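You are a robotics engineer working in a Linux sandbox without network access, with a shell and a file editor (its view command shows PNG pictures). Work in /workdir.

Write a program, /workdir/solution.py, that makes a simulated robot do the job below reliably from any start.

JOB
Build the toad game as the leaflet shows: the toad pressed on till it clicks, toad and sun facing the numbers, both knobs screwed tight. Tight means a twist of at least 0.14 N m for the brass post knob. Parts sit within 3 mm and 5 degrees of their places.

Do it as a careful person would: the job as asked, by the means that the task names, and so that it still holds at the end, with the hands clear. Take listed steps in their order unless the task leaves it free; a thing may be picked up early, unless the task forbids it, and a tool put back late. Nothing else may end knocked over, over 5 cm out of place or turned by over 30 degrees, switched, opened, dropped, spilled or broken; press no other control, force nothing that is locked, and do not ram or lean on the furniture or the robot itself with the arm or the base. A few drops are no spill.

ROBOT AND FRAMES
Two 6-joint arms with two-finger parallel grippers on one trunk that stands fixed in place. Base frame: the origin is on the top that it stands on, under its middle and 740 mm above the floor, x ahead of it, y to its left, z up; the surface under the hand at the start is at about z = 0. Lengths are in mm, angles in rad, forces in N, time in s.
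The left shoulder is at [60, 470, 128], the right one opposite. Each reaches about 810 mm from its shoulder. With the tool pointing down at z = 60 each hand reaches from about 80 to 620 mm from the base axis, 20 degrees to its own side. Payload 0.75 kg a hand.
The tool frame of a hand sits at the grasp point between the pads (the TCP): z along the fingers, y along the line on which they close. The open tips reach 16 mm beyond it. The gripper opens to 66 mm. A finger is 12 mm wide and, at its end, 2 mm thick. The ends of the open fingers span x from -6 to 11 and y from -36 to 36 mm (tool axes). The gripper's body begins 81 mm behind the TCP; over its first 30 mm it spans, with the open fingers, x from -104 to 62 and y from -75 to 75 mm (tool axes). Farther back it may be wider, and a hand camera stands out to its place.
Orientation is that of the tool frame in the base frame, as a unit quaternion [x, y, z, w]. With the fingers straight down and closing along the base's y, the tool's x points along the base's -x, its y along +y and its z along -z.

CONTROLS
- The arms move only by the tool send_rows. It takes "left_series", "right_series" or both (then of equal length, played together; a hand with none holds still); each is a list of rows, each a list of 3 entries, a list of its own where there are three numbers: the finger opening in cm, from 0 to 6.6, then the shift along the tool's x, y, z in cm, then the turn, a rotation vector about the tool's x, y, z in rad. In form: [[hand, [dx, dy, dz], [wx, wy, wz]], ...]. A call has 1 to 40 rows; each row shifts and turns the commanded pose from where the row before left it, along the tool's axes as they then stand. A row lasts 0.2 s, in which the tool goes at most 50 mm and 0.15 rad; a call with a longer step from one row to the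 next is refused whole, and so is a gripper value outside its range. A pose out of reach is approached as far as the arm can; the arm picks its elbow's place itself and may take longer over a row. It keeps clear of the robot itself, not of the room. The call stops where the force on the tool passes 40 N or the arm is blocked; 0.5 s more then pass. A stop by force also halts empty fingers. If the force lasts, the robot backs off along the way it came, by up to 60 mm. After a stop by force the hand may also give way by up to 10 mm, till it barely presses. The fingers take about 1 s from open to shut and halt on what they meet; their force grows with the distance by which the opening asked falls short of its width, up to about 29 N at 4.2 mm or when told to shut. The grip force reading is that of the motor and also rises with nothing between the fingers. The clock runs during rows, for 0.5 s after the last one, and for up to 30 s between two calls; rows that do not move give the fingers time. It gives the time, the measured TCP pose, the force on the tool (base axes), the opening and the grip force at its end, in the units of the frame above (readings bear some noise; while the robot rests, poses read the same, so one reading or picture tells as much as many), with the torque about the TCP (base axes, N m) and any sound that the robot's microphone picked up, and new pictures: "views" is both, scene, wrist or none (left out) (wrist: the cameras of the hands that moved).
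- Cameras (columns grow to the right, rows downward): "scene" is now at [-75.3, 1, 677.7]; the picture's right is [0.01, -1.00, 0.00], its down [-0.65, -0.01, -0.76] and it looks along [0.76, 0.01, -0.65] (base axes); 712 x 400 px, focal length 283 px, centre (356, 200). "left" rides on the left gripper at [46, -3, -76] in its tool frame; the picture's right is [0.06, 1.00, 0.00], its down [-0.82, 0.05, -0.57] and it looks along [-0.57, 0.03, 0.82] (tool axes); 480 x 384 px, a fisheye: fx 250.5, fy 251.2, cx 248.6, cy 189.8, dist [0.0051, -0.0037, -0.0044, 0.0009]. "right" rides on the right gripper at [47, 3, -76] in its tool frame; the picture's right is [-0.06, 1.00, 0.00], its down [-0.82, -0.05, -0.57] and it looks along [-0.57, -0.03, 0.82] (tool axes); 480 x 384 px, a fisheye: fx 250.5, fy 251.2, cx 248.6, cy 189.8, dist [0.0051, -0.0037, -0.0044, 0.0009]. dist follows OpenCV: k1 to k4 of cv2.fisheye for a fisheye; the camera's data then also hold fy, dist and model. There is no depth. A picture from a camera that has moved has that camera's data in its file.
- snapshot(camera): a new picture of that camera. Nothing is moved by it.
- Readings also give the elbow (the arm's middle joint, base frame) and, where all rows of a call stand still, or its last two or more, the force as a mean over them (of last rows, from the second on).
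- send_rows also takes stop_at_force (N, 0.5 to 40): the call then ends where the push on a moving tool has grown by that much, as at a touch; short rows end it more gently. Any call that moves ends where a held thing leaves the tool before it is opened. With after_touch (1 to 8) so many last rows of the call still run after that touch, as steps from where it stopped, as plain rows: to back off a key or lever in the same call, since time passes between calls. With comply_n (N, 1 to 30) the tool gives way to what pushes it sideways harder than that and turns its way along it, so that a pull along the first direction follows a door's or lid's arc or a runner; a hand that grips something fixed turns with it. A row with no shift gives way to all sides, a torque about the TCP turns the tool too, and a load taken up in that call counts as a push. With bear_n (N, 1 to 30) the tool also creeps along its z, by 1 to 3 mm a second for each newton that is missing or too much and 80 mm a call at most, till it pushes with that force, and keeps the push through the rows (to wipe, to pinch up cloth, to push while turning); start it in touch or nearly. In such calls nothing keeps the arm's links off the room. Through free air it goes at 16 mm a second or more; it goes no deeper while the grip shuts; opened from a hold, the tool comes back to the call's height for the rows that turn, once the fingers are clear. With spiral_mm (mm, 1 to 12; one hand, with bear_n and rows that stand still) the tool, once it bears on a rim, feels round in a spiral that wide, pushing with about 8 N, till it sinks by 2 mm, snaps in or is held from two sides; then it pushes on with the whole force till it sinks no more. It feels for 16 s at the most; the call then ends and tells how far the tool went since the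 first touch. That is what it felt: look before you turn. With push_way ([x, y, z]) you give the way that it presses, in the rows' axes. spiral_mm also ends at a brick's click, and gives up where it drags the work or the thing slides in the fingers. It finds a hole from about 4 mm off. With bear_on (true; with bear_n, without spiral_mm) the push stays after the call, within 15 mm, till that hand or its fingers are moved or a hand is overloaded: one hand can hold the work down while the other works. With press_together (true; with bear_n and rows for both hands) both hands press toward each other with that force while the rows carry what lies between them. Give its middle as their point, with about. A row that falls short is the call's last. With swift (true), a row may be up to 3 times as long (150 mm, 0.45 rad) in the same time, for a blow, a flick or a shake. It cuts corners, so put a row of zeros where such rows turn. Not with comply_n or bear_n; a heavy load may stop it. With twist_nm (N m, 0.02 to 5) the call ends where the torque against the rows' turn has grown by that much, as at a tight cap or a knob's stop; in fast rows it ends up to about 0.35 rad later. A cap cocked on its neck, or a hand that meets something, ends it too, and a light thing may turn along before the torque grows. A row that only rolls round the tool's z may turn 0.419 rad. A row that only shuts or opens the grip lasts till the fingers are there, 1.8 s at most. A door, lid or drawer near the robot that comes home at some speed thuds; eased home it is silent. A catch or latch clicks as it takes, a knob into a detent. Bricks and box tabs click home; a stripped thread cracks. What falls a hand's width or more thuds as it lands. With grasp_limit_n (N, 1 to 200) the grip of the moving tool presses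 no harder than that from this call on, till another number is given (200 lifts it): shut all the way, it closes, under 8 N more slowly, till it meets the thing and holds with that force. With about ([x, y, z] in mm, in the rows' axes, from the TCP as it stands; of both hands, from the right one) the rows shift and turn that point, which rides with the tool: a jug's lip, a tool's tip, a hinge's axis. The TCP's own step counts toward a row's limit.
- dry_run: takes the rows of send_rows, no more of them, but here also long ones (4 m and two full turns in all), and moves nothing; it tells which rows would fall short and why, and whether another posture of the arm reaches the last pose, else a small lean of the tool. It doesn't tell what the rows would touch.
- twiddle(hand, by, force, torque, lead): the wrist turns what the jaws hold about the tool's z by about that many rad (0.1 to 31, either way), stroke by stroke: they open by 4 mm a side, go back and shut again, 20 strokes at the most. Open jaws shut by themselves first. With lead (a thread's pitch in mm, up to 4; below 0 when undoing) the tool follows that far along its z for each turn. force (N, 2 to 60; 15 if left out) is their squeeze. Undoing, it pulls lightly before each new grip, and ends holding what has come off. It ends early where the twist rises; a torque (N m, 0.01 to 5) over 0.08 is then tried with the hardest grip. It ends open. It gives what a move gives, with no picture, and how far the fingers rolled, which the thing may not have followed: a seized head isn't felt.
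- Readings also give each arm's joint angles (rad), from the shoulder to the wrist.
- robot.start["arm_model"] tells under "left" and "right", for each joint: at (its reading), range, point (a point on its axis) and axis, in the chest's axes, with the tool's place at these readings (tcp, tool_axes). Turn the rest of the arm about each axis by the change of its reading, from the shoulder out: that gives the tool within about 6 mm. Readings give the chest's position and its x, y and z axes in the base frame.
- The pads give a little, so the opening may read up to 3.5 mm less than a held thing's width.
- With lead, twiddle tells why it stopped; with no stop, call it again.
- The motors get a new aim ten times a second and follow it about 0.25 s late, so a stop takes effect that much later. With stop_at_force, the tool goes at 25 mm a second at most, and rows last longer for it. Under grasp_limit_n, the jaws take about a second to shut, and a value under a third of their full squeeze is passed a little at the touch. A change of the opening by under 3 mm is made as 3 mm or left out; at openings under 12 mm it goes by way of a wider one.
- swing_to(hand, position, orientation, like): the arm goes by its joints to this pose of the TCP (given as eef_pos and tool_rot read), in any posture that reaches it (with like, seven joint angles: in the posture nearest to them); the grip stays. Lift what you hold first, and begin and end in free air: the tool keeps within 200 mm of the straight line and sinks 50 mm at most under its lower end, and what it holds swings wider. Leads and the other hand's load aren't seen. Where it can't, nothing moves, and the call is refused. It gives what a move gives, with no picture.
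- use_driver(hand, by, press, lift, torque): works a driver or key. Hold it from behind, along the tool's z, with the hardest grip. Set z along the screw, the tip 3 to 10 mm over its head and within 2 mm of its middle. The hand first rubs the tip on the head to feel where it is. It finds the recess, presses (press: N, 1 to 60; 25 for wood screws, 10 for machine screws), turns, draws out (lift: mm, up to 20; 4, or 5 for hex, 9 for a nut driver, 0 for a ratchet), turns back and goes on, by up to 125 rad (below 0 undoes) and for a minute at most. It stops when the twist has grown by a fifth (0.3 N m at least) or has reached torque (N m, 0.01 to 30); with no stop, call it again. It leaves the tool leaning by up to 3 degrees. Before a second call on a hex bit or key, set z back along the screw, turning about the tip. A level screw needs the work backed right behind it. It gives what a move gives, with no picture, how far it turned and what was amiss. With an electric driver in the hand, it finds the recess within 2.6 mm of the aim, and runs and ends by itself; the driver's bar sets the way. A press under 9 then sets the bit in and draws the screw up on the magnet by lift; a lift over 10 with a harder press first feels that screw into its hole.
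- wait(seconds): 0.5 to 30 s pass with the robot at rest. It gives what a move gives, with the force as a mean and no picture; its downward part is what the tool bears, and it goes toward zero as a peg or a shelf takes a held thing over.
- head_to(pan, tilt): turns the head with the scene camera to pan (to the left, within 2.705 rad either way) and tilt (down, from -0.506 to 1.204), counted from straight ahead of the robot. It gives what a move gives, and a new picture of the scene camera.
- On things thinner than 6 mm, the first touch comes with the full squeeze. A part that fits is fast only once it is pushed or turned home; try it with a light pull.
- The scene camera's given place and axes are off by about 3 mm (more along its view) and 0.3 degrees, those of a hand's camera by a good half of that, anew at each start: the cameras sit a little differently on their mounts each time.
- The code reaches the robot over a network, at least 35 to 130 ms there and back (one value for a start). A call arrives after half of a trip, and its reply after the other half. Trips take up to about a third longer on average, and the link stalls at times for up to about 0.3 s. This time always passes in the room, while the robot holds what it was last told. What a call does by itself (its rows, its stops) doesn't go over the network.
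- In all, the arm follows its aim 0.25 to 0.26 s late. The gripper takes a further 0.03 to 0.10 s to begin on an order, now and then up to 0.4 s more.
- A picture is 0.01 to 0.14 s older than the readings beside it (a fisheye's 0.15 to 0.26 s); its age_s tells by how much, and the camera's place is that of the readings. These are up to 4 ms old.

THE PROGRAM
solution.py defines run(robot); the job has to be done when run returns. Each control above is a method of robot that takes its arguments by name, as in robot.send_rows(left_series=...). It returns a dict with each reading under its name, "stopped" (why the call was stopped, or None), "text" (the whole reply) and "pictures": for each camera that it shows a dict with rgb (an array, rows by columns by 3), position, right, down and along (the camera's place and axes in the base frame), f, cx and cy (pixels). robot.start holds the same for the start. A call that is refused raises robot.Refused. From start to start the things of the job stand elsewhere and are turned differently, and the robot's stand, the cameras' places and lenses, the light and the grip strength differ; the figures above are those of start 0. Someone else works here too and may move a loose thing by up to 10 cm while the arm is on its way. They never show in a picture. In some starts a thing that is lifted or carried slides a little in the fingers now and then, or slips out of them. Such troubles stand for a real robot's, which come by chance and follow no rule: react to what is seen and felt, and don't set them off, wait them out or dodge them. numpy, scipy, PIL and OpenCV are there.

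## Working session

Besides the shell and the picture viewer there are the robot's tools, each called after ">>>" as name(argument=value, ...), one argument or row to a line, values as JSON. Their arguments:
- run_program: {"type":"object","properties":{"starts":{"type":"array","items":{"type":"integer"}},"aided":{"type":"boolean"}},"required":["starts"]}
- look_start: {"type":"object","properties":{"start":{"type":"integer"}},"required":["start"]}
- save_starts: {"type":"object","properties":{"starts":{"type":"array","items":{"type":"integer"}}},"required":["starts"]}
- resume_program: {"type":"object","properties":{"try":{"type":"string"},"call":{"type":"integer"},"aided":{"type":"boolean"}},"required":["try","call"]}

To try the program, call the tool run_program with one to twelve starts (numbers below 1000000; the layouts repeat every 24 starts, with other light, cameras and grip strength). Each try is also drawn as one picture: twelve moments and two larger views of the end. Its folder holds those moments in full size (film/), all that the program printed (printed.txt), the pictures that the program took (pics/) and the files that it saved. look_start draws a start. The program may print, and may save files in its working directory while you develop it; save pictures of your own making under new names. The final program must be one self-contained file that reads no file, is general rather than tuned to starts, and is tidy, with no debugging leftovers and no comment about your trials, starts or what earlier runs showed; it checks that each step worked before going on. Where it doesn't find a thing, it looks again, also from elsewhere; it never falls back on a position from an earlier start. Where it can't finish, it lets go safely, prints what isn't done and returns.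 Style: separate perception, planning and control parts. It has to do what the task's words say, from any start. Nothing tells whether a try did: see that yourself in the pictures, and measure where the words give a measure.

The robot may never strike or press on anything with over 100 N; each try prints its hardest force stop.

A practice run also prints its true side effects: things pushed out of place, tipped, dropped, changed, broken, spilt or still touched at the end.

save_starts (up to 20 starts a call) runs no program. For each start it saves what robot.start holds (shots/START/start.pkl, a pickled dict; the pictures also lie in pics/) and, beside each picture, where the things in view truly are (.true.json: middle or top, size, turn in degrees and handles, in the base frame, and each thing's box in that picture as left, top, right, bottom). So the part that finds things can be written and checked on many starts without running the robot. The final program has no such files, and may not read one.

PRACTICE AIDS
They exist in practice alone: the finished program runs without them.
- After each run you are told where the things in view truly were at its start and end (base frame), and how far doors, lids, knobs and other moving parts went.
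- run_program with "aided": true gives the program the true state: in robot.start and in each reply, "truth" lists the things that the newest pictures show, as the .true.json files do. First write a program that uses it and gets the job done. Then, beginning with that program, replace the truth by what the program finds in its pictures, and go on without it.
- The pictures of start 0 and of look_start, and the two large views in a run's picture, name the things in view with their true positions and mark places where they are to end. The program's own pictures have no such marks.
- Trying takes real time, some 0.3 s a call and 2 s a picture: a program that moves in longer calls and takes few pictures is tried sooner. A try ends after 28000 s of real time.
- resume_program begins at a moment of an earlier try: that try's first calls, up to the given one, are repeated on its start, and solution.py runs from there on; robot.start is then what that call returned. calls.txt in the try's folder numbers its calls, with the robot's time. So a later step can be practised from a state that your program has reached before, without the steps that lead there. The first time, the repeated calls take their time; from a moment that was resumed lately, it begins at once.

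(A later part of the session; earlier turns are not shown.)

```bash
cd /workdir; ls; wc -l src/*; ls runs | tail -5; cat tools/build.py
```

```text
pics
runs
shots
solution.py
src
start0
tools
view
   300 src/a_geometry.py
   205 src/b_models.py
   365 src/c_vision.py
   306 src/d_scene.py
   149 src/e_kinematics.py
   212 src/f_planner.py
   233 src/g_routes.py
   256 src/h_station.py
   443 src/i_skills.py
   100 src/j_job.py
  2569 total
032_start0
033_start0
034_start0
035_start0
036_start0
import sys,glob
src='\n\n'.join(open(f).read().strip('\n')+'\n' for f in sorted(glob.glob('/workdir/src/*.py')))
if len(sys.argv)>1:
    src+='\n\n'+open('/workdir/tools/hook.py').read()+'\n\n'+open('/workdir/tools/%s.py'%sys.argv[1]).read()
open('/workdir/solution.py','w').write(src); compile(src,'solution.py','exec'); print(src.count('\n'),'lines')
```

```bash
cd /workdir; cat src/a_geometry.py src/b_models.py
```

```text
import collections
import copy
import functools
import itertools
import math

import cv2
import numpy as np
from scipy import ndimage
from scipy.spatial import ConvexHull
from scipy.spatial.distance import cdist
from scipy.spatial.transform import Rotation


class Trouble(Exception):
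    """Something did not work as planned."""


# =============================================================================
# GEOMETRY: poses are 4 x 4 matrices, lengths are mm, angles rad
# =============================================================================
DEG = math.pi / 180
EX, EY, EZ = np.eye(3)


def unit(v):
    v = np.asarray(v, float)
    return v / np.maximum(np.linalg.norm(v, axis=-1, keepdims=True), 1e-12)


def norm(v):
    return float(np.linalg.norm(v))


def wrap(angle, period=2 * math.pi):
    return (angle + period / 2) % period - period / 2


def pose(rotation=None, position=None):
    T = np.eye(4)
    if rotation is not None:
        T[:3, :3] = rotation
    if position is not None:
        T[:3, 3] = position
    return T


def shift(x=0.0, y=0.0, z=0.0):
    return pose(position=(x, y, z))


def rotation(vector):
    return cv2.Rodrigues(np.asarray(vector, float).reshape(3, 1))[0]


def rotvec(R):
    return Rotation.from_matrix(R[:3, :3]).as_rotvec()


def turn(axis, angle):
    """The pose that turns about a unit axis; a stack of them for a row of angles."""
    angle, cross = np.asarray(angle, float)[..., None, None], np.zeros((4, 4))
    cross[:3, :3] = np.cross(np.eye(3), axis)
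    return np.eye(4) + np.sin(angle) * cross + (1 - np.cos(angle)) * (cross @ cross)


def slide(axis, distance):
    """The pose that shifts along an axis; a stack of them for a row of distances."""
    return np.eye(4) + np.asarray(distance, float)[..., None, None] * (pose(position=axis) - np.eye(4))


def combos(*factors):
    """All products of one pose from each factor, which is a pose or a stack of them."""
    poses = np.eye(4)[None]
    for factor in factors:
        poses = (poses[:, None] @ np.reshape(factor, (1, -1, 4, 4))).reshape(-1, 4, 4)
    return poses


def span(low, high, step):
    return np.arange(low, high + step / 100, step)


def turns(axis, step_deg, low_deg=0, high_deg=359):
    return turn(axis, span(low_deg, high_deg, step_deg) * DEG)


def flat(x, y, yaw, z=0.0):
    """An upright pose."""
    return shift(x, y, z) @ turn(EZ, yaw)


def inv(T):
    back = np.array(T, float)
    back[..., :3, :3] = np.swapaxes(T[..., :3, :3], -1, -2)
    back[..., :3, 3:] = -back[..., :3, :3] @ T[..., :3, 3:]
    return back


def apply(T, points):
    """The points moved by a pose, or by each of a stack of poses."""
    return np.asarray(points, float) @ np.swapaxes(T[..., :3, :3], -1, -2) + (T[:, None, :3, 3] if T.ndim > 2 else T[:3, 3])


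def moved(T, vector):
    """T shifted along the axes of the frame that it is given in."""
    return pose(position=vector) @ T


def yaw_of(T):
    return math.atan2(T[1, 0] - T[0, 1], T[0, 0] + T[1, 1])


def tilt_of(T):
    return math.acos(np.clip(T[2, 2], -1, 1))


def step_pose(step):
    """The pose of a small step: three shifts, then a rotation vector."""
    return pose(rotation(step[3:]), step[:3])


def step_between(A, B):
    """The step, in the axes of A, that leads from A to B."""
    D = inv(A) @ B
    return np.r_[D[:3, 3], rotvec(D)]


def blend(A, B, share):
    return A @ step_pose(step_between(A, B) * share)


def gap_between(A, B):
    step = step_between(A, B)
    return norm(step[:3]), norm(step[3:])


class Solid:
    """A convex body, given by its corners in the frame `place`, in which its bounding box is taken too."""

    def __init__(self, corners, colour, place=np.eye(4), edges=True):
        low, high = np.min(corners, axis=0), np.max(corners, axis=0)
        self.box_pose, self.box_half = place @ pose(position=(low + high) / 2), (high - low) / 2
        self.corners = apply(place, corners)
        self.colour, self.has_edges = colour, edges
        self.hull = ConvexHull(self.corners)
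        _, first = np.unique(self.hull.equations.round(4) + 0.0, axis=0, return_index=True)
        self.planes = self.hull.equations[first]
        self.centre = (self.corners.min(0) + self.corners.max(0)) / 2
        self.radius = np.linalg.norm(self.corners - self.centre, axis=1).max()

    def depth(self, points):
        """Below zero inside; outside, a lower bound of the distance."""
        return (points @ self.planes[:, :3].T + self.planes[:, 3]).max(-1)

    def creases(self):
        """Each edge as its two ends and the normals of its two faces."""
        hull = self.hull
        for i, others in enumerate(hull.neighbors):
            for k, j in enumerate(others):
                a, b = hull.equations[i, :3], hull.equations[j, :3]
                if i < j and a @ b < 0.9999:
                    p, q = self.corners[np.delete(hull.simplices[i], k)]
                    yield p, q, a, b

    def skin(self, spacing):
        """Points spread evenly over the faces, with their normals."""
        a, b, c = self.corners[self.hull.simplices].transpose(1, 0, 2)
        area = np.cumsum(np.linalg.norm(np.cross(b - a, c - a), axis=1) / 2)
        k = np.arange(int(area[-1] / spacing ** 2) + 1)
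        face = np.searchsorted(area, (k + 0.5) / len(k) * area[-1])
        u, v = np.sqrt((0.5 + k * 0.7548777) % 1)[:, None], ((0.5 + k * 0.5698403) % 1)[:, None]
        return (1 - u) * a[face] + u * (1 - v) * b[face] + u * v * c[face], self.hull.equations[face, :3]

    def crossing(self, eye, rays):
        """Where the rays eye + t * ray enter and leave."""
        slope = rays @ self.planes[:, :3].T
        height = eye @ self.planes[:, :3].T + self.planes[:, 3]
        t = -height / np.where(np.abs(slope) < 1e-9, 1e-9, slope)
        entering = slope <= -1e-9
        return np.where(entering, t, -np.inf).max(1), np.where(entering, np.inf, t).min(1)


def box(xs, ys, zs, colour, **options):
    return Solid(list(itertools.product(xs, ys, zs)), colour, **options)


def prism(outline, ys, colour, **options):
    """A convex outline in x and z, drawn out along y."""
    return Solid([(x, y, z) for x, z in outline for y in ys], colour, **options)


def ring(radius, sides):
    angles = np.arange(sides) * 2 * math.pi / sides
    return radius * np.c_[np.cos(angles), np.sin(angles)]


def lathe(profile, colour, place=np.eye(4), sides=24, stretch=1.0, **options):
    """A convex body of revolution about z; the profile lists radius and height."""
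    corners = [(x, y, z) for radius, z in profile for x, y in ring(radius, sides)]
    return Solid(np.multiply(corners, stretch), colour, place, **options)


def ellipsoid(radii, colour, place):
    profile = [(math.cos(a), math.sin(a)) for a in np.linspace(-1.35, 1.35, 8)]
    return lathe(profile, colour, place, sides=16, stretch=np.multiply(radii, 1.012))


class Shape:
    """A thing made of convex solids, with the points that vision and planning work on.

    Edge points have a direction and two face normals; a soft edge shows only as an outline.
    Holes are round and go through along z: x, y, radius, bottom, top.
    Marks are the points that have to come to their places; the corners of the footprint if none are given.
    """

    def __init__(self, solids, spacing=2.0, holes=(), symmetries=(), marks=None):
        self.solids, self.holes, self.spacing = solids, holes, spacing
        self.symmetries = [np.eye(4), *symmetries]
        self.corners = np.vstack([solid.corners for solid in solids])
        self.low, self.high = self.corners.min(0), self.corners.max(0)
        self.centre = (self.low + self.high) / 2
        self.radius = np.linalg.norm(self.corners - self.centre, axis=1).max()
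        self.marks = np.array(marks or list(itertools.product(*zip(self.low[:2], self.high[:2]), [0])), float)
        self.box_poses = np.array([solid.box_pose for solid in solids])
        self.box_halves = np.array([solid.box_half for solid in solids])
        self._sample_edges()
        self._sample_skin()

    def depth(self, points):
        depth = np.min([solid.depth(points) for solid in self.solids], axis=0)
        for x, y, radius, _, _ in self.holes:
            depth = np.maximum(depth, radius - np.hypot(points[:, 0] - x, points[:, 1] - y))
        return depth

    def _sample_edges(self):
        rows = [np.zeros((0, 13))]
        for solid in self.solids:
            for p, q, a, b in solid.creases() if solid.has_edges else ():
                count = max(1, round(norm(q - p) / self.spacing))
                along = (np.arange(count)[:, None] + 0.5) / count
                rest = np.r_[unit(q - p), a, b, norm(q - p) / count]
                rows.append(np.c_[p + along * (q - p), np.tile(rest, (count, 1))])
        rows = np.vstack(rows)
        point, a, b = rows[:, :3], rows[:, 6:9], rows[:, 9:12]
        across = unit(a - b)
        beside_a, beside_b = (self.depth(point + 0.1 * n + 0.2 * side * across) < 0 for n, side in ((a, 1), (b, -1)))
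        beyond = self.depth(point + 0.15 * unit(a + b)) < 0
        free = ~beside_a & ~beside_b & ~beyond
        inner = beyond & (beside_a != beside_b)
        rows[inner & beside_a, 6:9] = rows[inner & beside_a, 9:12]
        rows[inner & beside_b, 9:12] = rows[inner & beside_b, 6:9]
        soft = np.sum(a * b, axis=1) > math.cos(35 * DEG)
        rows = np.c_[rows, soft & free][free | inner]
        for x, y, radius, _, top in self.holes:
            out = np.c_[ring(1, round(6.3 * radius / self.spacing)), np.zeros(round(6.3 * radius / self.spacing))]
            rest = np.tile([self.spacing, 0], (len(out), 1))
            rows = np.vstack([rows, np.c_[out * radius + (x, y, top), np.cross(EZ, out), np.tile(EZ, (len(out), 1)), -out, rest]])
        self.point, self.direction, self.normal_a, self.normal_b = (rows[:, k:k + 3] for k in (0, 3, 6, 9))
        self.length, self.soft = rows[:, 12], rows[:, 13] > 0

    def _sample_skin(self):
        parts = [(*solid.skin(2 * self.spacing), solid.colour) for solid in self.solids]
        points, normals = np.vstack([p[0] for p in parts]), np.vstack([p[1] for p in parts])
        colours = np.concatenate([[p[2]] * len(p[0]) for p in parts])
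        outer = (self.depth(points + 0.2 * normals) > 0) & (self.depth(points - 0.2 * normals) < 0)
        self.skin, self.skin_normal, self.skin_colour = points[outer], normals[outer], colours[outer]

    def stances(self):
        """The turns that bring it from upright into each way in which it can lie at rest."""
        planes = ConvexHull(self.corners).equations
        heights, downs = -(planes[:, :3] @ self.skin.mean(0) + planes[:, 3]), [-EZ]
        for height, down in sorted(zip(heights, planes[:, :3]), key=lambda pair: pair[0]):
            steady = np.all(height * (planes[:, :3] @ down) < heights + 1e-3)
            if steady and max(S[:3, :3] @ down @ other for S in self.symmetries for other in downs) < math.cos(18 * DEG):
                downs.append(down)
        return np.array([turn(unit(np.cross(down + 1e-6, -EZ)), math.acos(np.clip(-down[2], -1, 1))) for down in downs])

    def laid(self, turns):
        """Poses with these turns in which it touches z = 0, with its middle over the origin."""
        offsets = np.c_[apply(turns, [self.centre])[:, 0, :2], apply(turns, self.corners)[..., 2].min(1)]
        return np.array([moved(T, -offset) for T, offset in zip(turns, offsets)])

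    def hit(self, eye, rays):
        """The least t at which each ray eye + t * ray meets the shape; inf where it misses."""
        nearest = np.full(len(rays), np.inf)
        ways = unit(rays)

        def passing(body, index):
            offset = body.centre - eye
            return index[offset @ offset - np.maximum(ways[index] @ offset, 0) ** 2 < body.radius ** 2]

        close = passing(self, np.arange(len(rays)))
        for solid in self.solids if len(close) else ():
            near = passing(solid, close)
            if len(near):
                enter, leave = solid.crossing(eye, rays[near])
                met = (enter < leave) & (leave > 0)
                nearest[near[met]] = np.minimum(nearest[near[met]], enter[met])
        return nearest
# =============================================================================
# MODELS: each thing stands on z = 0 of its own frame; the game's front is -y
# =============================================================================
SIGNS = (1, -1)
HALF_TURN = turn(EZ, math.pi)
FLOOR_Z, LEDGE_Z, WALL_Z, POST_Z, STUD_Z = 10.0, 58.0, 66.0, 106.0, 117.0
TRAY_Z, RIM_Z, DECK_REST_Z, WHEEL_HUB_Z = 5.0, 12.0, 23.0, 10.8
POSTS = [np.array([122.0 * a, 98.0 * b]) for a in SIGNS for b in SIGNS]
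RACKS = {"sun board": (122,), "side board": (76, 30), "divider": (-16, -62)}


def cabinet_shape():
    def wood(xs, ys, zs, side=1):
        return box(np.multiply(xs, side), ys, zs, "wood")

    solids = [wood((-100, 100), (-78, 78), (0, FLOOR_Z)), wood((-134, 134), (86.2, 110), (0, WALL_Z)),
              wood((-110.2, 110.2), (78, 86.2), (0, LEDGE_Z)), wood((-110.2, 110.2), (-110, -78), (0, 30)),
              wood((-110.2, 110.2), (-110, -86.2), (LEDGE_Z, WALL_Z))]
    upper = (WALL_Z, POST_Z)
    for side in SIGNS:
        solids += [wood(*ranges, side) for ranges in (
            ((110.2, 134), (-110, 86.2), (0, WALL_Z)), ((100, 110.2), (-86.2, 78), (0, LEDGE_Z)),
            ((110.2, 118.5), (86.2, 95.6), upper), ((125.5, 134), (86.2, 94), upper),
            ((117, 134), (94, 110), upper), ((110.2, 117), (102.6, 110), upper),
            ((110.2, 118.5), (-94, -86.2), upper), ((125.5, 134), (-94, -86.2), upper), ((110.2, 134), (-110, -94), upper))]
        for rib in ((26, 30.6), (39.6, 44)):
            solids += [wood(rib, (68.4, 78), (FLOOR_Z, 50), side), wood(rib, (-78, -68.4), (FLOOR_Z, 30), side)]
        solids.append(lathe([(2.8, POST_Z), (2.8, STUD_Z - 1.5), (1.8, STUD_Z - 0.5)], "brass", shift(124.6 * side, 101), sides=12))
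    return Shape(solids, 2.5)


def deck_shape():
    peg = [(a * half, 30 + b * half, z) for a in SIGNS for b in SIGNS for half, z in ((7, 8), (7, 18.2), (5.7, 19.8))]
    solids = [box((-109, 109), (-85, 85), (0, 8), "green"), Solid(peg, "brass")]
    for side in SIGNS:
        solids += [lathe([(2.9, 8), (2.9, 15.8), (1.9, 17)], "brass", shift(x * side, -45), sides=12) for x in (44, 96)]
        xs = (21.5 * side, 25.5 * side)
        solids.append(box(xs, (-54, -36), (8, 23.2), "brass"))
        prong = ((3.1, 23.2), (9, 23.2), (9, 33.8), (5.9, 33.8), (3.1, 28.5))
        solids += [Solid([(x, y * half - 45, z) for x in xs for y, z in prong], "brass") for half in SIGNS]
    holes = [(70 * a, 45 * b, 15.8, 0, 8) for a in SIGNS for b in SIGNS] + [(0, -45, 17.7, 0, 8)]
    return Shape(solids, 2.0, holes)


def board_shape(length, height, colour, dome=None, prints=()):
    solids = [box((-length / 2, length / 2), (-3, 3), (0, height), colour), *prints]
    for angles in np.linspace(0, math.pi / 2, 13)[np.add.outer((0, 4, 8), range(5))] if dome else ():
        outline = [(side * dome[0] * math.cos(a), height + dome[1] * math.sin(a)) for a in angles for side in SIGNS]
        solids.append(prism(outline, (-3, 3), colour))
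    return Shape(solids, 2.0, symmetries=() if prints else [HALF_TURN])


def toad_shape():
    def lump(radii, centre, pitch_deg=0, colour="brass"):
        return ellipsoid(radii, colour, shift(*centre) @ turn(EX, pitch_deg * DEG))

    solids = [lathe([(22.6, 0), (22.6, 15.7)], "brass", sides=32), lump((17.4, 21.6, 13.6), (0, 3.1, 28.9), -34),
              lump((15.6, 12.7, 5.8), (0, -15, 47.2), -29), lump((14.4, 9.1, 4.8), (0, -19.8, 33.9), 19),
              lump((12, 8.9, 4.9), (0, -17, 41.4), colour="dark")]
    for side in SIGNS:
        solids += [lump((5.9, 12.2, 6.4), (16.9 * side, 7, 19.9)), lump((4.5, 4.5, 10.4), (11.7 * side, -12.8, 22)),
                   lump((4.3, 3.9, 4.2), (9.7 * side, -10.7, 52.2))]
    return Shape(solids, 2.0)


def wheel_shape():
    hub = shift(z=WHEEL_HUB_Z)
    solids = [lathe([(2.2, -31), (2.2, 31)], "chrome", hub @ turn(EY, math.pi / 2), sides=12)]
    solids += [box((-18.9, 18.9), (-13.9, 13.9), (-1.4, 1.4), "yellow", place=hub @ turn(EX, side * math.pi / 4)) for side in SIGNS]
    rolls = combos(hub, turns(EX, 90), inv(hub), turns(EZ, 180))
    return Shape(solids, 1.5, symmetries=rolls[1:], marks=[(24 * side, 0, WHEEL_HUB_Z) for side in SIGNS])


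def bridge_shape():
    solids = [lathe([(7.35, 0), (7.35, 12.8)], "chrome", shift(26 * side), sides=16) for side in SIGNS]
    angles = np.linspace(0, math.pi, 17)
    for a, b in zip(angles, angles[1:]):
        outline = [((27.6 + k) * math.cos(t), 12.1 + (22.9 + k) * math.sin(t)) for t in (a, b) for k in (-1.6, 1.6)]
        solids.append(prism(outline, (-5.9, 5.9), "chrome"))
    return Shape(solids, 1.5, symmetries=[HALF_TURN])


def knob_shape():
    dome = [(12.6 * math.cos(a), 12.1 + 6.6 * math.sin(a)) for a in np.linspace(0, 1.35, 5)]
    solids = [lathe([(12.9, 2.5), (12.9, 12.1)], "brass"), lathe(dome, "brass"), lathe([(9.4, 0), (9.4, 2.5)], "brass")]
    return Shape(solids, 1.5, symmetries=turns(EZ, 15)[1:], marks=[(0, 0, 0), (0, 0, 9)])


def tray_shape(extras):
    def outline(inset):
        return [(a * 116 + (14 - inset) * math.cos(t), b * 136 + (14 - inset) * math.sin(t))
                for k, (a, b) in enumerate(((1, 1), (-1, 1), (-1, -1), (1, -1))) for t in (k + np.linspace(0, 1, 3)) * math.pi / 2]

    outer, inner = outline(0), outline(3)
    solids = [Solid([(x, y, z) for x, y in inner for z in (0, TRAY_Z)], "grey", edges=False)]
    for k in range(len(outer)):
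        solids.append(Solid([(*rim[j], z) for rim in (outer, inner) for j in (k - 1, k) for z in (0, RIM_Z)], "grey"))
    return Shape(solids + extras, 4.0)


def leaflet_shape():
    panel = shift(0, -92, 2) @ turn(EX, -29.6 * DEG)
    solids = [box((-210, 210), (-96, 96), (0, 1.5), "paper"), box((-210, 210), (-1, 1), (0, 302), "paper", place=panel)]
    for side in SIGNS:
        strut = [(126 * side + t, y, z) for t in SIGNS for y, z in ((-88, 1.5), (84, 1.5), (28, 208))]
        solids.append(Solid(apply(inv(panel), strut), "paper", panel))
    return Shape(solids, 6.0)


def finger_solids(opening):
    """Both fingers in the tool frame."""
    def inner(z):
        return 0.1 * (14 - z)

    sections = ((14, (1, 11.3), 1.3), (-15, (-9, 17.6), 9), (-40, (-17.8, 22.6), 14.5), (-57, (-23, 22.6), 16))
    blade = [(x, inner(z) + t, z) for z, xs, thickness in sections for x in xs for t in (0, thickness)]
    lobe = [(20.5 + x, inner(z - 52) + t, z - 52) for x, z in ring(9.3, 12) for t in (0, 16.5)]
    root = [(x, y, z) for x in (-16, 21.4) for z in (-80, -58) for y in (inner(z), 25)]
    return [Solid(np.add(corners, (0, opening / 2, 0)) * (1, side, 1), "dark", edges=corners is blade)
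            for corners in (blade, lobe, root) for side in SIGNS]


@functools.cache
def hand_shape(opening):
    body = [((-22, 28), (-72, 72), (-112, -80)), ((-30, 24), (-30, 30), (-225, -112)), ((-104, -30), (-23, 23), (-148, -104))]
    return Shape(finger_solids(opening) + [box(*ranges, "dark", edges=False) for ranges in body], 3.0)


SUN = lathe([(18.5, 3), (18.5, 3.05)], "yellow", shift(z=57.5) @ turn(EX, math.pi / 2))
LUGS = [box((54 * a, 66 * a), (y + 3.6 * b, y + 9.6 * b), (TRAY_Z, 19), "pale")
        for ys in RACKS.values() for y in ys for a in SIGNS for b in SIGNS]
BARS = [box((30 * side, 40 * side), (-25, 125), (TRAY_Z, DECK_REST_Z), "pale") for side in SIGNS]
SHAPES = {
    "cabinet": cabinet_shape(), "deck": deck_shape(), "toad": toad_shape(), "wheel": wheel_shape(),
    "bridge": bridge_shape(), "knob": knob_shape(), "leaflet": leaflet_shape(),
    "divider": board_shape(154, 46, "pale"), "side board": board_shape(186, 40, "red", (50, 14)),
    "sun board": board_shape(232, 40, "cream", (72, 66), [SUN]),
    "board tray": tray_shape(LUGS), "deck tray": tray_shape(BARS),
}
SHAPES["full board tray"] = tray_shape([Solid(solid.corners, solid.colour, shift(0, y, TRAY_Z)) for kind, ys in RACKS.items()
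                                        for y in ys for solid in SHAPES[kind].solids if solid is not SUN])

# The leaflet's steps in their order: the part, what it goes on, its places there, and the heights over them at which it may catch.
Step = collections.namedtuple("Step", "kind base places lips")
STEPS = [
    Step("divider", "cabinet", [flat(35 * side, 0, math.pi / 2, FLOOR_Z) for side in SIGNS], (48, 20)),
    Step("deck", "cabinet", [shift(z=LEDGE_Z)], (48, 8)),
    Step("toad", "deck", [shift(0, 30, 8)], (12,)),
    Step("wheel", "deck", [shift(0, -45, 14.8)], (19,)),
    Step("bridge", "deck", [shift(70 * side, -45, 8) for side in SIGNS], (9,)),
    Step("sun board", "cabinet", [shift(0, 99.1, WALL_Z)], (40,)),
    Step("side board", "cabinet", [flat(122 * side, 0, math.pi / 2, WALL_Z) for side in SIGNS], (40,)),
    Step("knob", "cabinet", [shift(124.6 * side, 101, POST_Z) for side in SIGNS], (12,)),
]

UPPER_ARM_SHAPE = Shape([box((-24, 24), (-24, 24), (0, 300), "dark", edges=False), box((-30, 90), (-42, 42), (265, 335), "dark", edges=False)], 30)
FOREARM_SHAPE = Shape([box((-half, half), (-half, half), zs, "dark", edges=False) for half, zs in ((38, (0, 80)), (24, (80, 190)), (38, (190, 330)))], 30)
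OPEN, PAD = 66.0, np.array([3.0, 0.0, 8.0])
UPPER_ARM, FOREARM, HAND = (60.0, 0.0, 300.0), 300.0, 199.7
JOINT_AXES = (EZ, EY, EY, EZ, EY, EZ)
JOINT_LOW = np.array([-2.9, -1.7, 0.6, -2.9, 0.2, -2.92])
JOINT_HIGH = np.array([2.9, 1.15, 2.95, 2.9, 2.1, 2.92])
JOINT_WEIGHT = np.array([550.0, 500.0, 400.0, 200.0, 220.0, 110.0])


class Linkage:
    """The kinematics of one arm; all methods take stacks of joint vectors or poses too."""

    def __init__(self, shoulder):
        self.shoulder = np.asarray(shoulder, float)
        mirror = -np.sign(shoulder[1])
        self.signs = np.array([mirror, 1, 1, mirror, 1, mirror])
        self.lengths = [pose(position=p) for p in (shoulder, 0 * EZ, UPPER_ARM, FOREARM * EZ, 0 * EZ, 0 * EZ)]

    def frames(self, q):
        T, frames = np.eye(4), []
        for k, axis in enumerate(JOINT_AXES):
            T = T @ self.lengths[k] @ turn(axis, self.signs[k] * q[..., k])
            frames.append(T)
        return frames + [T @ shift(z=HAND)]

    def tool(self, q):
        return self.frames(q)[-1]

    @staticmethod
    def outreach(q):
        """How far the wrist stands out from the shoulder's upright axis."""
        return UPPER_ARM[0] * np.cos(q[..., 1]) + UPPER_ARM[2] * np.sin(q[..., 1]) + FOREARM * np.sin(q[..., 1] + q[..., 2])

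    def joints(self, T, limited=True):
        """The elbow-up joint angles for tool poses; nan where there are none."""
        R = T[..., :3, :3]
        wrist = T[..., :3, 3] - HAND * R[..., 2] - self.shoulder
        upper, knee = norm(UPPER_ARM), math.atan2(UPPER_ARM[0], UPPER_ARM[2])
        cosine = (np.sum(wrist ** 2, axis=-1) - upper ** 2 - FOREARM ** 2) / (2 * upper * FOREARM)
        bend = np.arccos(np.clip(cosine, -1, 1))
        heading = np.arctan2(wrist[..., 1], wrist[..., 0])
        lean = (np.arctan2(np.hypot(wrist[..., 0], wrist[..., 1]), wrist[..., 2])
                - np.arctan2(FOREARM * np.sin(bend), upper + FOREARM * np.cos(bend)))
        M = (turn(EY, -lean - bend) @ turn(EZ, -heading))[..., :3, :3] @ R
        q = self.signs * np.stack([heading, lean - knee, bend + knee, np.arctan2(M[..., 1, 2], M[..., 0, 2]),
                                   np.arccos(np.clip(M[..., 2, 2], -1, 1)), np.arctan2(M[..., 2, 1], -M[..., 2, 0])], axis=-1)
        if limited:
            q[np.any((q < JOINT_LOW) | (q > JOINT_HIGH), axis=-1)] = np.nan
        return q
```

```bash
cd /workdir; cat src/c_vision.py
```

```text
# =============================================================================
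# PERCEPTION: pictures, and models fitted to their edges and colours
# =============================================================================
# Ranges of log(red / green), log(blue / green) and log(green), each taken relative to the table top.
COLOURS = {
    "wood": ((0.11, 0.62), (-0.6, 0.15), (-4.0, -0.25)), "pale": ((0.06, 0.5), (-0.6, -0.04), (-2.0, 0.4)),
    "red": ((0.5, 2.5), (-0.6, 0.35), (-4.0, 0.0)), "green": ((-1.2, -0.25), (-0.5, 0.15), (-3.0, 0.3)),
    "brass": ((-0.1, 0.45), (-3.0, -0.33), (-2.5, 0.5)), "yellow": ((-0.1, 0.3), (-3.0, -0.38), (-1.6, 0.5)),
    "cream": ((-0.06, 0.12), (-0.25, 0.06), (-1.1, 0.5)), "grey": ((-0.2, 0.0), (0.07, 0.32), (-1.2, 0.2)),
    "chrome": ((-0.25, 0.13), (-0.17, 0.4), (-2.2, 1.5)),
}


class Picture:
    """One picture with its lens; points are given in the camera's frame (right, down, along)."""

    def __init__(self, data):
        self.rgb = np.asarray(data["rgb"])
        self.height, self.width = self.rgb.shape[:2]
        self.focal = np.array([data["f"], data.get("fy", data["f"])], float)
        self.middle = np.array([data["cx"], data["cy"]], float) - 0.5
        self.lens = np.asarray(data["dist"], float) if data.get("model") == "fisheye" else None
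        axes = Rotation.from_matrix(np.c_[data["right"], data["down"], data["along"]]).as_matrix()
        self.reported = pose(axes, data["position"])
        tone = np.sqrt(self.rgb.astype(np.float32) / 255 + 0.02)
        self.tone = cv2.GaussianBlur(tone, (0, 0), 0.6)
        self.white = np.array([190.0, 172.0, 140.0])
        self._maps = {}

    def colour_map(self, colour):
        """How well each pixel fits a colour, from 0 to 1."""
        if colour not in self._maps:
            red, green, blue = np.log((cv2.GaussianBlur(self.rgb.astype(np.float32), (0, 0), 0.7) + 2) / self.white).T
            fits = [np.clip(0.5 + np.minimum(value - low, high - value) / fade, 0, 1)
                    for value, (low, high), fade in zip((red - green, blue - green, green), COLOURS[colour], (0.08, 0.1, 0.3))]
            fits += [self.standing_out().T] if colour == "chrome" else []
            self._maps[colour] = np.ascontiguousarray(np.prod(fits, axis=0).T, np.float32)
        return self._maps[colour]

    def standing_out(self):
        """How far each pixel differs from the ground round it, from 0 to 1."""
        tone = np.minimum(250 * self.tone, 255).astype(np.uint8)
        differences = [250 * self.tone - 0.5 - cv2.medianBlur(tone, size) for size in (31, 71)]
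        contrast = np.max([np.abs(d).mean(2) + 2 * np.abs(d[..., 0] - d[..., 2]) for d in differences], axis=0)
        return cv2.GaussianBlur(np.clip((contrast - 8) / 14, 0, 1), (0, 0), 0.8)

    def edge_maps(self, blur):
        """For eight directions, by how much each pixel is more of an edge than its surroundings."""
        if blur not in self._maps:
            smooth = cv2.GaussianBlur(self.tone, (0, 0), 0.6)
            gx, gy = (cv2.Sobel(smooth, cv2.CV_32F, dx, 1 - dx, scale=1 / 8) for dx in (1, 0))
            xx, xy, yy = (gx * gx).mean(2), (gx * gy).mean(2), (gy * gy).mean(2)
            angle, strength = 0.5 * np.arctan2(2 * xy, xx - yy), (xx + yy) / (xx + yy + 0.015 ** 2)
            layers = [(strength * np.cos(angle - k * math.pi / 8) ** 8).astype(np.float32) for k in range(8)]
            self._maps[blur] = np.array([cv2.GaussianBlur(a, (0, 0), blur) - cv2.GaussianBlur(a, (0, 0), 3 * blur + 2) for a in layers]) * blur
        return self._maps[blur]

    def _bend(self, angle):
        k, square = self.lens, angle * angle
        return angle * (1 + square * (k[0] + square * (k[1] + square * (k[2] + square * k[3]))))

    def project(self, points):
        if self.lens is None:
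            return points[..., :2] / np.maximum(points[..., 2:], 1.0) * self.focal + self.middle
        side = np.maximum(np.hypot(points[..., 0], points[..., 1]), 1e-9)
        bent = self._bend(np.minimum(np.arctan2(side, points[..., 2]), 1.7))
        return points[..., :2] * (bent / side)[..., None] * self.focal + self.middle

    def rays(self, pixels):
        plane = (np.asarray(pixels, float) - self.middle) / self.focal
        if self.lens is None:
            return unit(np.concatenate([plane, np.ones_like(plane[..., :1])], axis=-1))
        bent = np.maximum(np.linalg.norm(plane, axis=-1, keepdims=True), 1e-9)
        angle = bent.copy()
        for _ in range(4):
            angle += bent - self._bend(angle)
        return np.concatenate([plane / bent * np.sin(angle), np.cos(angle)], axis=-1)

    def slopes(self, points):
        """How the pixels change with the points: n x 2 x 3."""
        here = self.project(points)
        return np.stack([(self.project(points + 0.01 * axis) - here) / 0.01 for axis in np.eye(3)], axis=-1)

    def grid(self, step):
        """Every so many pixels, as rows by columns by 2."""
        return np.stack(np.meshgrid(np.arange(0, self.width, step), np.arange(0, self.height, step)), axis=-1) + (step - 1) / 2

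    def contains(self, pixels, margin=3):
        inside = np.all((pixels >= margin) & (pixels <= np.array([self.width, self.height]) - 1 - margin), axis=-1)
        if self.lens is None:
            return inside
        return inside & (np.linalg.norm(pixels - self.middle, axis=-1) < 262 - margin)


def lookup(image, pixels):
    """The image at the pixels (... x 2), interpolated."""
    grid = pixels.reshape(-1, 2).astype(np.float32)
    count = len(grid)
    grid = np.resize(grid, (count // 512 + 1, 512, 2)) if count else np.zeros((1, 512, 2), np.float32)
    values = cv2.remap(image, grid, None, cv2.INTER_LINEAR, borderMode=cv2.BORDER_REPLICATE)
    return values.reshape(-1, *image.shape[2:])[:count].reshape(pixels.shape[:-1] + image.shape[2:])


class Link:
    """A pose that a fit may change; it is drawn back to its home."""
    pinned = False

    def __init__(self, T):
        self.set(T)
        self.covariance = np.zeros((6, 6))

    def set(self, T):
        self.T, self.home, self.pinned = T.copy(), T.copy(), False

    def accept(self, looseness):
        """Moves the home, unless it is pinned, to where a fit has put the link, along the axes on which it is loose."""
        loose = np.r_[np.broadcast_to(looseness[0], 3) > 0.4, np.broadcast_to(looseness[1], 3) > 0.4]
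        self.home = self.home @ step_pose(step_between(self.home, self.T) * loose * (not self.pinned))


def chain_pose(chain):
    return functools.reduce(np.matmul, [link.T for link in chain], np.eye(4))


class Item:
    """A shape at the end of a chain of links."""

    def __init__(self, shape, chain):
        self.shape, self.chain = shape, list(chain)

    @property
    def T(self):
        return chain_pose(self.chain)


class View:
    """A picture, the links to its camera, the items that may show in it, where it is blind, and its loose links."""

    def __init__(self, picture, chain, items=(), blind=None, free=()):
        self.picture, self.chain, self.items, self.free = picture, list(chain), list(items), dict(free)
        self.blind = np.zeros((picture.height, picture.width), np.uint8) if blind is None else blind

    @property
    def T(self):
        return chain_pose(self.chain)

    def pixels(self, points):
        return self.picture.project(apply(inv(self.T), points))

    def first_hits(self, rays, items):
        """For rays from the camera (base axes), how many of their lengths away the nearest of some items lies."""
        eye, nearest = self.T[:3, 3], np.full(len(rays), np.inf)
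        for item in items:
            back = inv(item.T)
            nearest = np.minimum(nearest, item.shape.hit(apply(back, eye), rays @ back[:3, :3].T))
        return nearest

    def in_sight(self, points):
        """Which points of the base frame the picture shows."""
        local = apply(inv(self.T), points)
        pixels = self.picture.project(local)
        shown = self.picture.contains(pixels) & (local[:, 2] > 5) & (lookup(self.blind, pixels) == 0)
        rays = points[shown] - self.T[:3, 3]
        shown[shown] = self.first_hits(rays, self.items) > 1 - 0.6 / np.linalg.norm(rays, axis=1)
        return shown

    def shows_well(self, points):
        """Which points of the ground a small thing would be seen on, whole and from near enough."""
        near = np.linalg.norm(points - self.T[:3, 3], axis=1) < 1.5 * self.picture.focal[0]
        return near & self.in_sight(points + 4 * EZ) & self.in_sight(points + 30 * EZ)

    def depth_map(self, items, step=3):
        """How far each pixel sees among some items; 0 where the picture is blind."""
        grid = self.picture.grid(step)
        depth = self.first_hits(self.picture.rays(grid.reshape(-1, 2)) @ self.T[:3, :3].T, items).reshape(grid.shape[:2])
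        depth = np.where(self.picture.contains(grid), depth, 0).repeat(step, 0).repeat(step, 1)
        return np.where(self.blind, 0, depth[:self.picture.height, :self.picture.width])

    def others(self, item):
        return [other for other in self.items if other.chain[-1] is not item.chain[-1]]

    def room_for(self, item):
        """How far each pixel sees without an item; 0 where it shows another thing of the same shape."""
        others = self.others(item)
        twins = self.depth_map([other for other in others if other.shape is item.shape])
        return np.where(ndimage.minimum_filter(np.where(twins > 0, twins, np.inf), 5) < np.inf, 0, self.depth_map(others))

    def unexplained(self, item):
        """1 for each pixel, but 0 near the edges of things other than an item."""
        mask = np.ones(self.blind.shape, np.uint8)
        for other in self.others(item):
            index, shape = self.edges(other)[0], other.shape
            points = shape.point[index] + np.linspace(-0.4, 0.4, 5)[:, None, None] * shape.direction[index] * shape.length[index, None]
            pixels = self.pixels(apply(other.T, points.reshape(-1, 3)))
            column, row = np.round(pixels[self.picture.contains(pixels)]).astype(int).T
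            mask[row, column] = 0
        return cv2.erode(mask, np.ones((3, 3), np.uint8))

    def edges(self, item):
        """The item's visible edge points: their index and the number of pixels that each stands for."""
        shape = item.shape
        to_camera = inv(self.T) @ item.T
        sight = unit(inv(to_camera)[:3, 3] - shape.point)
        a, b = np.sum(sight * shape.normal_a, axis=1), np.sum(sight * shape.normal_b, axis=1)
        index = np.flatnonzero(np.where(shape.soft, a * b < 0, (a > 0) | (b > 0)))
        index = index[self.in_sight(apply(item.T, shape.point[index] + 0.1 * (shape.normal_a[index] + shape.normal_b[index])))]
        ends = [self.picture.project(apply(to_camera, shape.point[index] + k * shape.direction[index])) for k in (0, 1)]
        return index, np.linalg.norm(ends[1] - ends[0], axis=1) * shape.length[index]

    def colour_share(self, item):
        """How well the item's visible skin has its colours, and how many pixels it covers."""
        shape, T = item.shape, item.T
        stride = len(shape.skin) // 600 + 1
        skin, normal, colours = shape.skin[::stride], shape.skin_normal[::stride], shape.skin_colour[::stride]
        sight = apply(inv(T), self.T[:3, 3]) - skin
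        facing = np.sum(unit(sight) * normal, axis=1)
        shown = (facing > 0.15) & np.isin(colours, list(COLOURS))
        shown[shown] = self.in_sight(apply(T, skin[shown] + 0.3 * normal[shown]))
        area = stride * facing * (2 * shape.spacing * self.picture.focal[0]) ** 2 / np.sum(sight ** 2, axis=1)
        pixels = self.pixels(apply(T, skin))
        good = sum(area[mine] @ lookup(self.picture.colour_map(colour), pixels[mine])
                   for colour in set(colours[shown]) for mine in [shown & (colours == colour)])
        return good / max(area[shown].sum(), 1e-9), area[shown].sum()


class EdgeMatch:
    """The edges of a picture that lie near the edge points of one item."""
    CANDIDATES = 4

    def __init__(self, view, item):
        self.view, self.item = view, item
        self.index, self.extent = view.edges(item)
        self.points = item.shape.point[self.index]

    def seek(self, reach):
        view = self.view
        to_camera = inv(view.T) @ self.item.T
        self.origin = view.picture.project(apply(to_camera, self.points))
        tangent = unit(view.picture.project(apply(to_camera, self.points + self.item.shape.direction[self.index])) - self.origin)
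        self.normal = np.c_[-tangent[:, 1], tangent[:, 0]]
        offsets = np.arange(-reach - 1.5, reach + 1.6, 0.5)
        line = self.origin[:, None] + offsets[:, None] * self.normal[:, None]
        profile = sum(lookup(view.picture.tone, line + k * tangent[:, None]) for k in (-1.5, 0, 1.5)) / 3
        slope = np.sqrt(np.mean((profile[:, 2:] - profile[:, :-2]) ** 2, axis=2))
        before, here, after = slope[:, :-2], slope[:, 1:-1], slope[:, 2:]
        strength = np.where((here > before) & (here >= after), here, 0)
        place = offsets[2:-2] + 0.25 * (before - after) / np.minimum(before - 2 * here + after, -1e-9)
        best = np.argsort(-strength, axis=1)[:, :self.CANDIDATES]
        strength = np.take_along_axis(strength, best, 1)
        self.offset = np.where(strength > 0, np.take_along_axis(place, best, 1), 0)
        self.trust = strength ** 2 / (strength ** 2 + 0.012 ** 2) * np.sqrt(np.minimum(strength / 0.05, 1))

    def residuals(self, spread):
        """For each point: the way to the edge in pixels, how much it counts, and the point in the camera's frame."""
        local = apply(inv(self.view.T) @ self.item.T, self.points)
        misses = self.offset - np.sum((self.view.picture.project(local) - self.origin) * self.normal, axis=1)[:, None]
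        shares = self.trust * np.exp(-0.5 * (misses / spread) ** 2)
        total = shares.sum(1)
        return (shares * misses).sum(1) / (total + 1e-9), total / (total + 0.15), local

    def borne_out(self):
        """The length in pixels of the item's edges that the picture bears out."""
        return float(self.residuals(0.7)[1] @ self.extent) / 0.87


def link_slopes(chain, sign, world, pull, columns, jacobian):
    """Adds how the residuals change with each free link of a chain."""
    T = np.eye(4)
    for link in chain:
        T = T @ link.T
        if link in columns:
            rows = np.c_[pull @ T[:3, :3], np.cross(world - T[:3, 3], pull) @ T[:3, :3]]
            jacobian[:, columns[link]:columns[link] + 6] += sign * rows


COARSE_FIT, FINE_FIT = (4.0, 2.8, 1.8, 1.1, 0.7), (2.0, 1.1, 0.7)


def fit(sightings, free, spreads=FINE_FIT):
    """Moves the free links so that the items' edges meet those in the pictures.

    Sightings pair a view with an item; `free` tells for each link how far it may stray from its home,
    in mm and in degrees about its own axes. The spreads are the pixel tolerances of the rounds.
    """
    columns = {link: 6 * k for k, link in enumerate(free)}
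    stiffness = np.concatenate([np.r_[np.broadcast_to(mm, 3), np.broadcast_to(deg, 3) * DEG] for mm, deg in free.values()]) ** -2.0
    for k, spread in enumerate(spreads):
        if k == 0 or spread == 1.1:
            matches = [EdgeMatch(view, item) for view, item in sightings]
        for match in matches:
            match.seek(math.ceil(2.5 * spread))
        for _ in range(3):
            hessian = np.diag(stiffness)
            push = stiffness * np.concatenate([step_between(link.T, link.home) for link in free])
            for match in matches:
                if not len(match.points):
                    continue
                miss, share, local = match.residuals(spread)
                camera = match.view.T
                pull = np.einsum("ni,nij->nj", match.normal, match.view.picture.slopes(local)) @ camera[:3, :3].T
                jacobian = np.zeros((len(miss), len(push)))
                link_slopes(match.item.chain, 1, apply(camera, local), pull, columns, jacobian)
                link_slopes(match.view.chain, -1, apply(camera, local), pull, columns, jacobian)
                weighted = jacobian.T * (share * match.extent / (10 * spread ** 2))
                hessian += weighted @ jacobian
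                push += weighted @ miss
            covariance = np.linalg.inv(hessian)
            step = covariance @ push
            for link, column in columns.items():
                link.T = link.T @ step_pose(step[column:column + 6])
                link.covariance = covariance[column:column + 6, column:column + 6]
    return matches


def support(matches):
    """The share of the visible edges that the pictures bear out; little that is visible counts for little."""
    return sum(match.borne_out() for match in matches) / (sum(match.extent.sum() for match in matches) + 12)


def pose_scores(picture, depth, fresh, shape, poses, count, blur):
    """For poses of a shape in the camera's frame: the sums of its edge and colour fits, and of their weights."""
    def seen(points):
        local = apply(poses, points).astype(np.float32)
        pixels = picture.project(local)
        column = np.clip(pixels[..., 0] + 0.5, 0, picture.width - 1).astype(int)
        row = np.clip(pixels[..., 1] + 0.5, 0, picture.height - 1).astype(int)
        return local, pixels, row, column, (local[..., 2] > 5) & (np.linalg.norm(local, axis=-1) < depth[row, column] + 5)

    def facing(points, normals):
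        return eyes @ normals.T - np.sum(points * normals, axis=1)

    eyes, random, sums = inv(poses)[:, :3, 3], np.random.default_rng(0), np.zeros((4, len(poses)))
    odds = shape.length * np.where(shape.soft, 0.5, 1)
    k = random.choice(len(odds), count * (4 if shape.soft.mean() > 0.5 else 1), p=odds / odds.sum())
    local, pixels, row, column, shown = seen(shape.point[k])
    a, b = facing(shape.point[k], shape.normal_a[k]), facing(shape.point[k], shape.normal_b[k])
    weight = shown * np.where(shape.soft[k], 2.0 * (a * b < 0), (a > 0) | (b > 0))
    along = picture.project(local + shape.direction[k] @ np.swapaxes(poses[:, :3, :3], 1, 2)) - pixels
    layer = np.round(np.arctan2(along[..., 1], along[..., 0]) * 8 / math.pi + 4).astype(int) % 8
    sums[0], sums[1] = np.sum(weight * fresh[row, column] * picture.edge_maps(blur)[layer, row, column], axis=1), weight.sum(1)
    for colour in set(shape.skin_colour) & set(COLOURS):
        mine = np.flatnonzero(shape.skin_colour == colour)
        k = random.choice(mine, math.ceil(count * len(mine) / len(shape.skin)))
        _, _, row, column, shown = seen(shape.skin[k])
        weight = shown * np.maximum(facing(shape.skin[k], shape.skin_normal[k]), 0) / np.linalg.norm(eyes, axis=1)[:, None]
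        sums[2] += np.sum(weight * picture.colour_map(colour)[row, column], axis=1)
        sums[3] += weight.sum(1)
    return sums


def best_poses(views, item, poses, keep, blur=1.6):
    """Those of many poses of an item that suit the views best, no two of them alike."""
    shape = item.shape
    masks = [(view.room_for(item), view.unexplained(item) if shape.radius < 50 else view.blind == 0) for view in views]
    for count, survivors in ((24, len(poses) // 12 + 300), (90, 300), (400, 300)):
        sums = np.hstack([sum(pose_scores(view.picture, *mask, shape, inv(view.T) @ poses[k:k + 1500], count, blur)
                              for view, mask in zip(views, masks)) for k in range(0, len(poses), 1500)])
        scores = sums[0] / (sums[1] + 0.15 * count) + 0.8 * sums[2] / (sums[3] + 0.04 * count)
        poses = poses[np.argsort(-scores)[:survivors]]
    chosen, corners = [], np.array(list(itertools.product(*zip(shape.low, shape.high))))
    while len(poses) and len(chosen) < keep:
        chosen.append(poses[0])
        apart = np.min([np.linalg.norm(apply(poses, corners) - apply(poses[0] @ S, corners), axis=-1).max(1) for S in shape.symmetries], axis=0)
        poses = poses[apart > 5 + 0.08 * shape.radius]
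    return chosen
```

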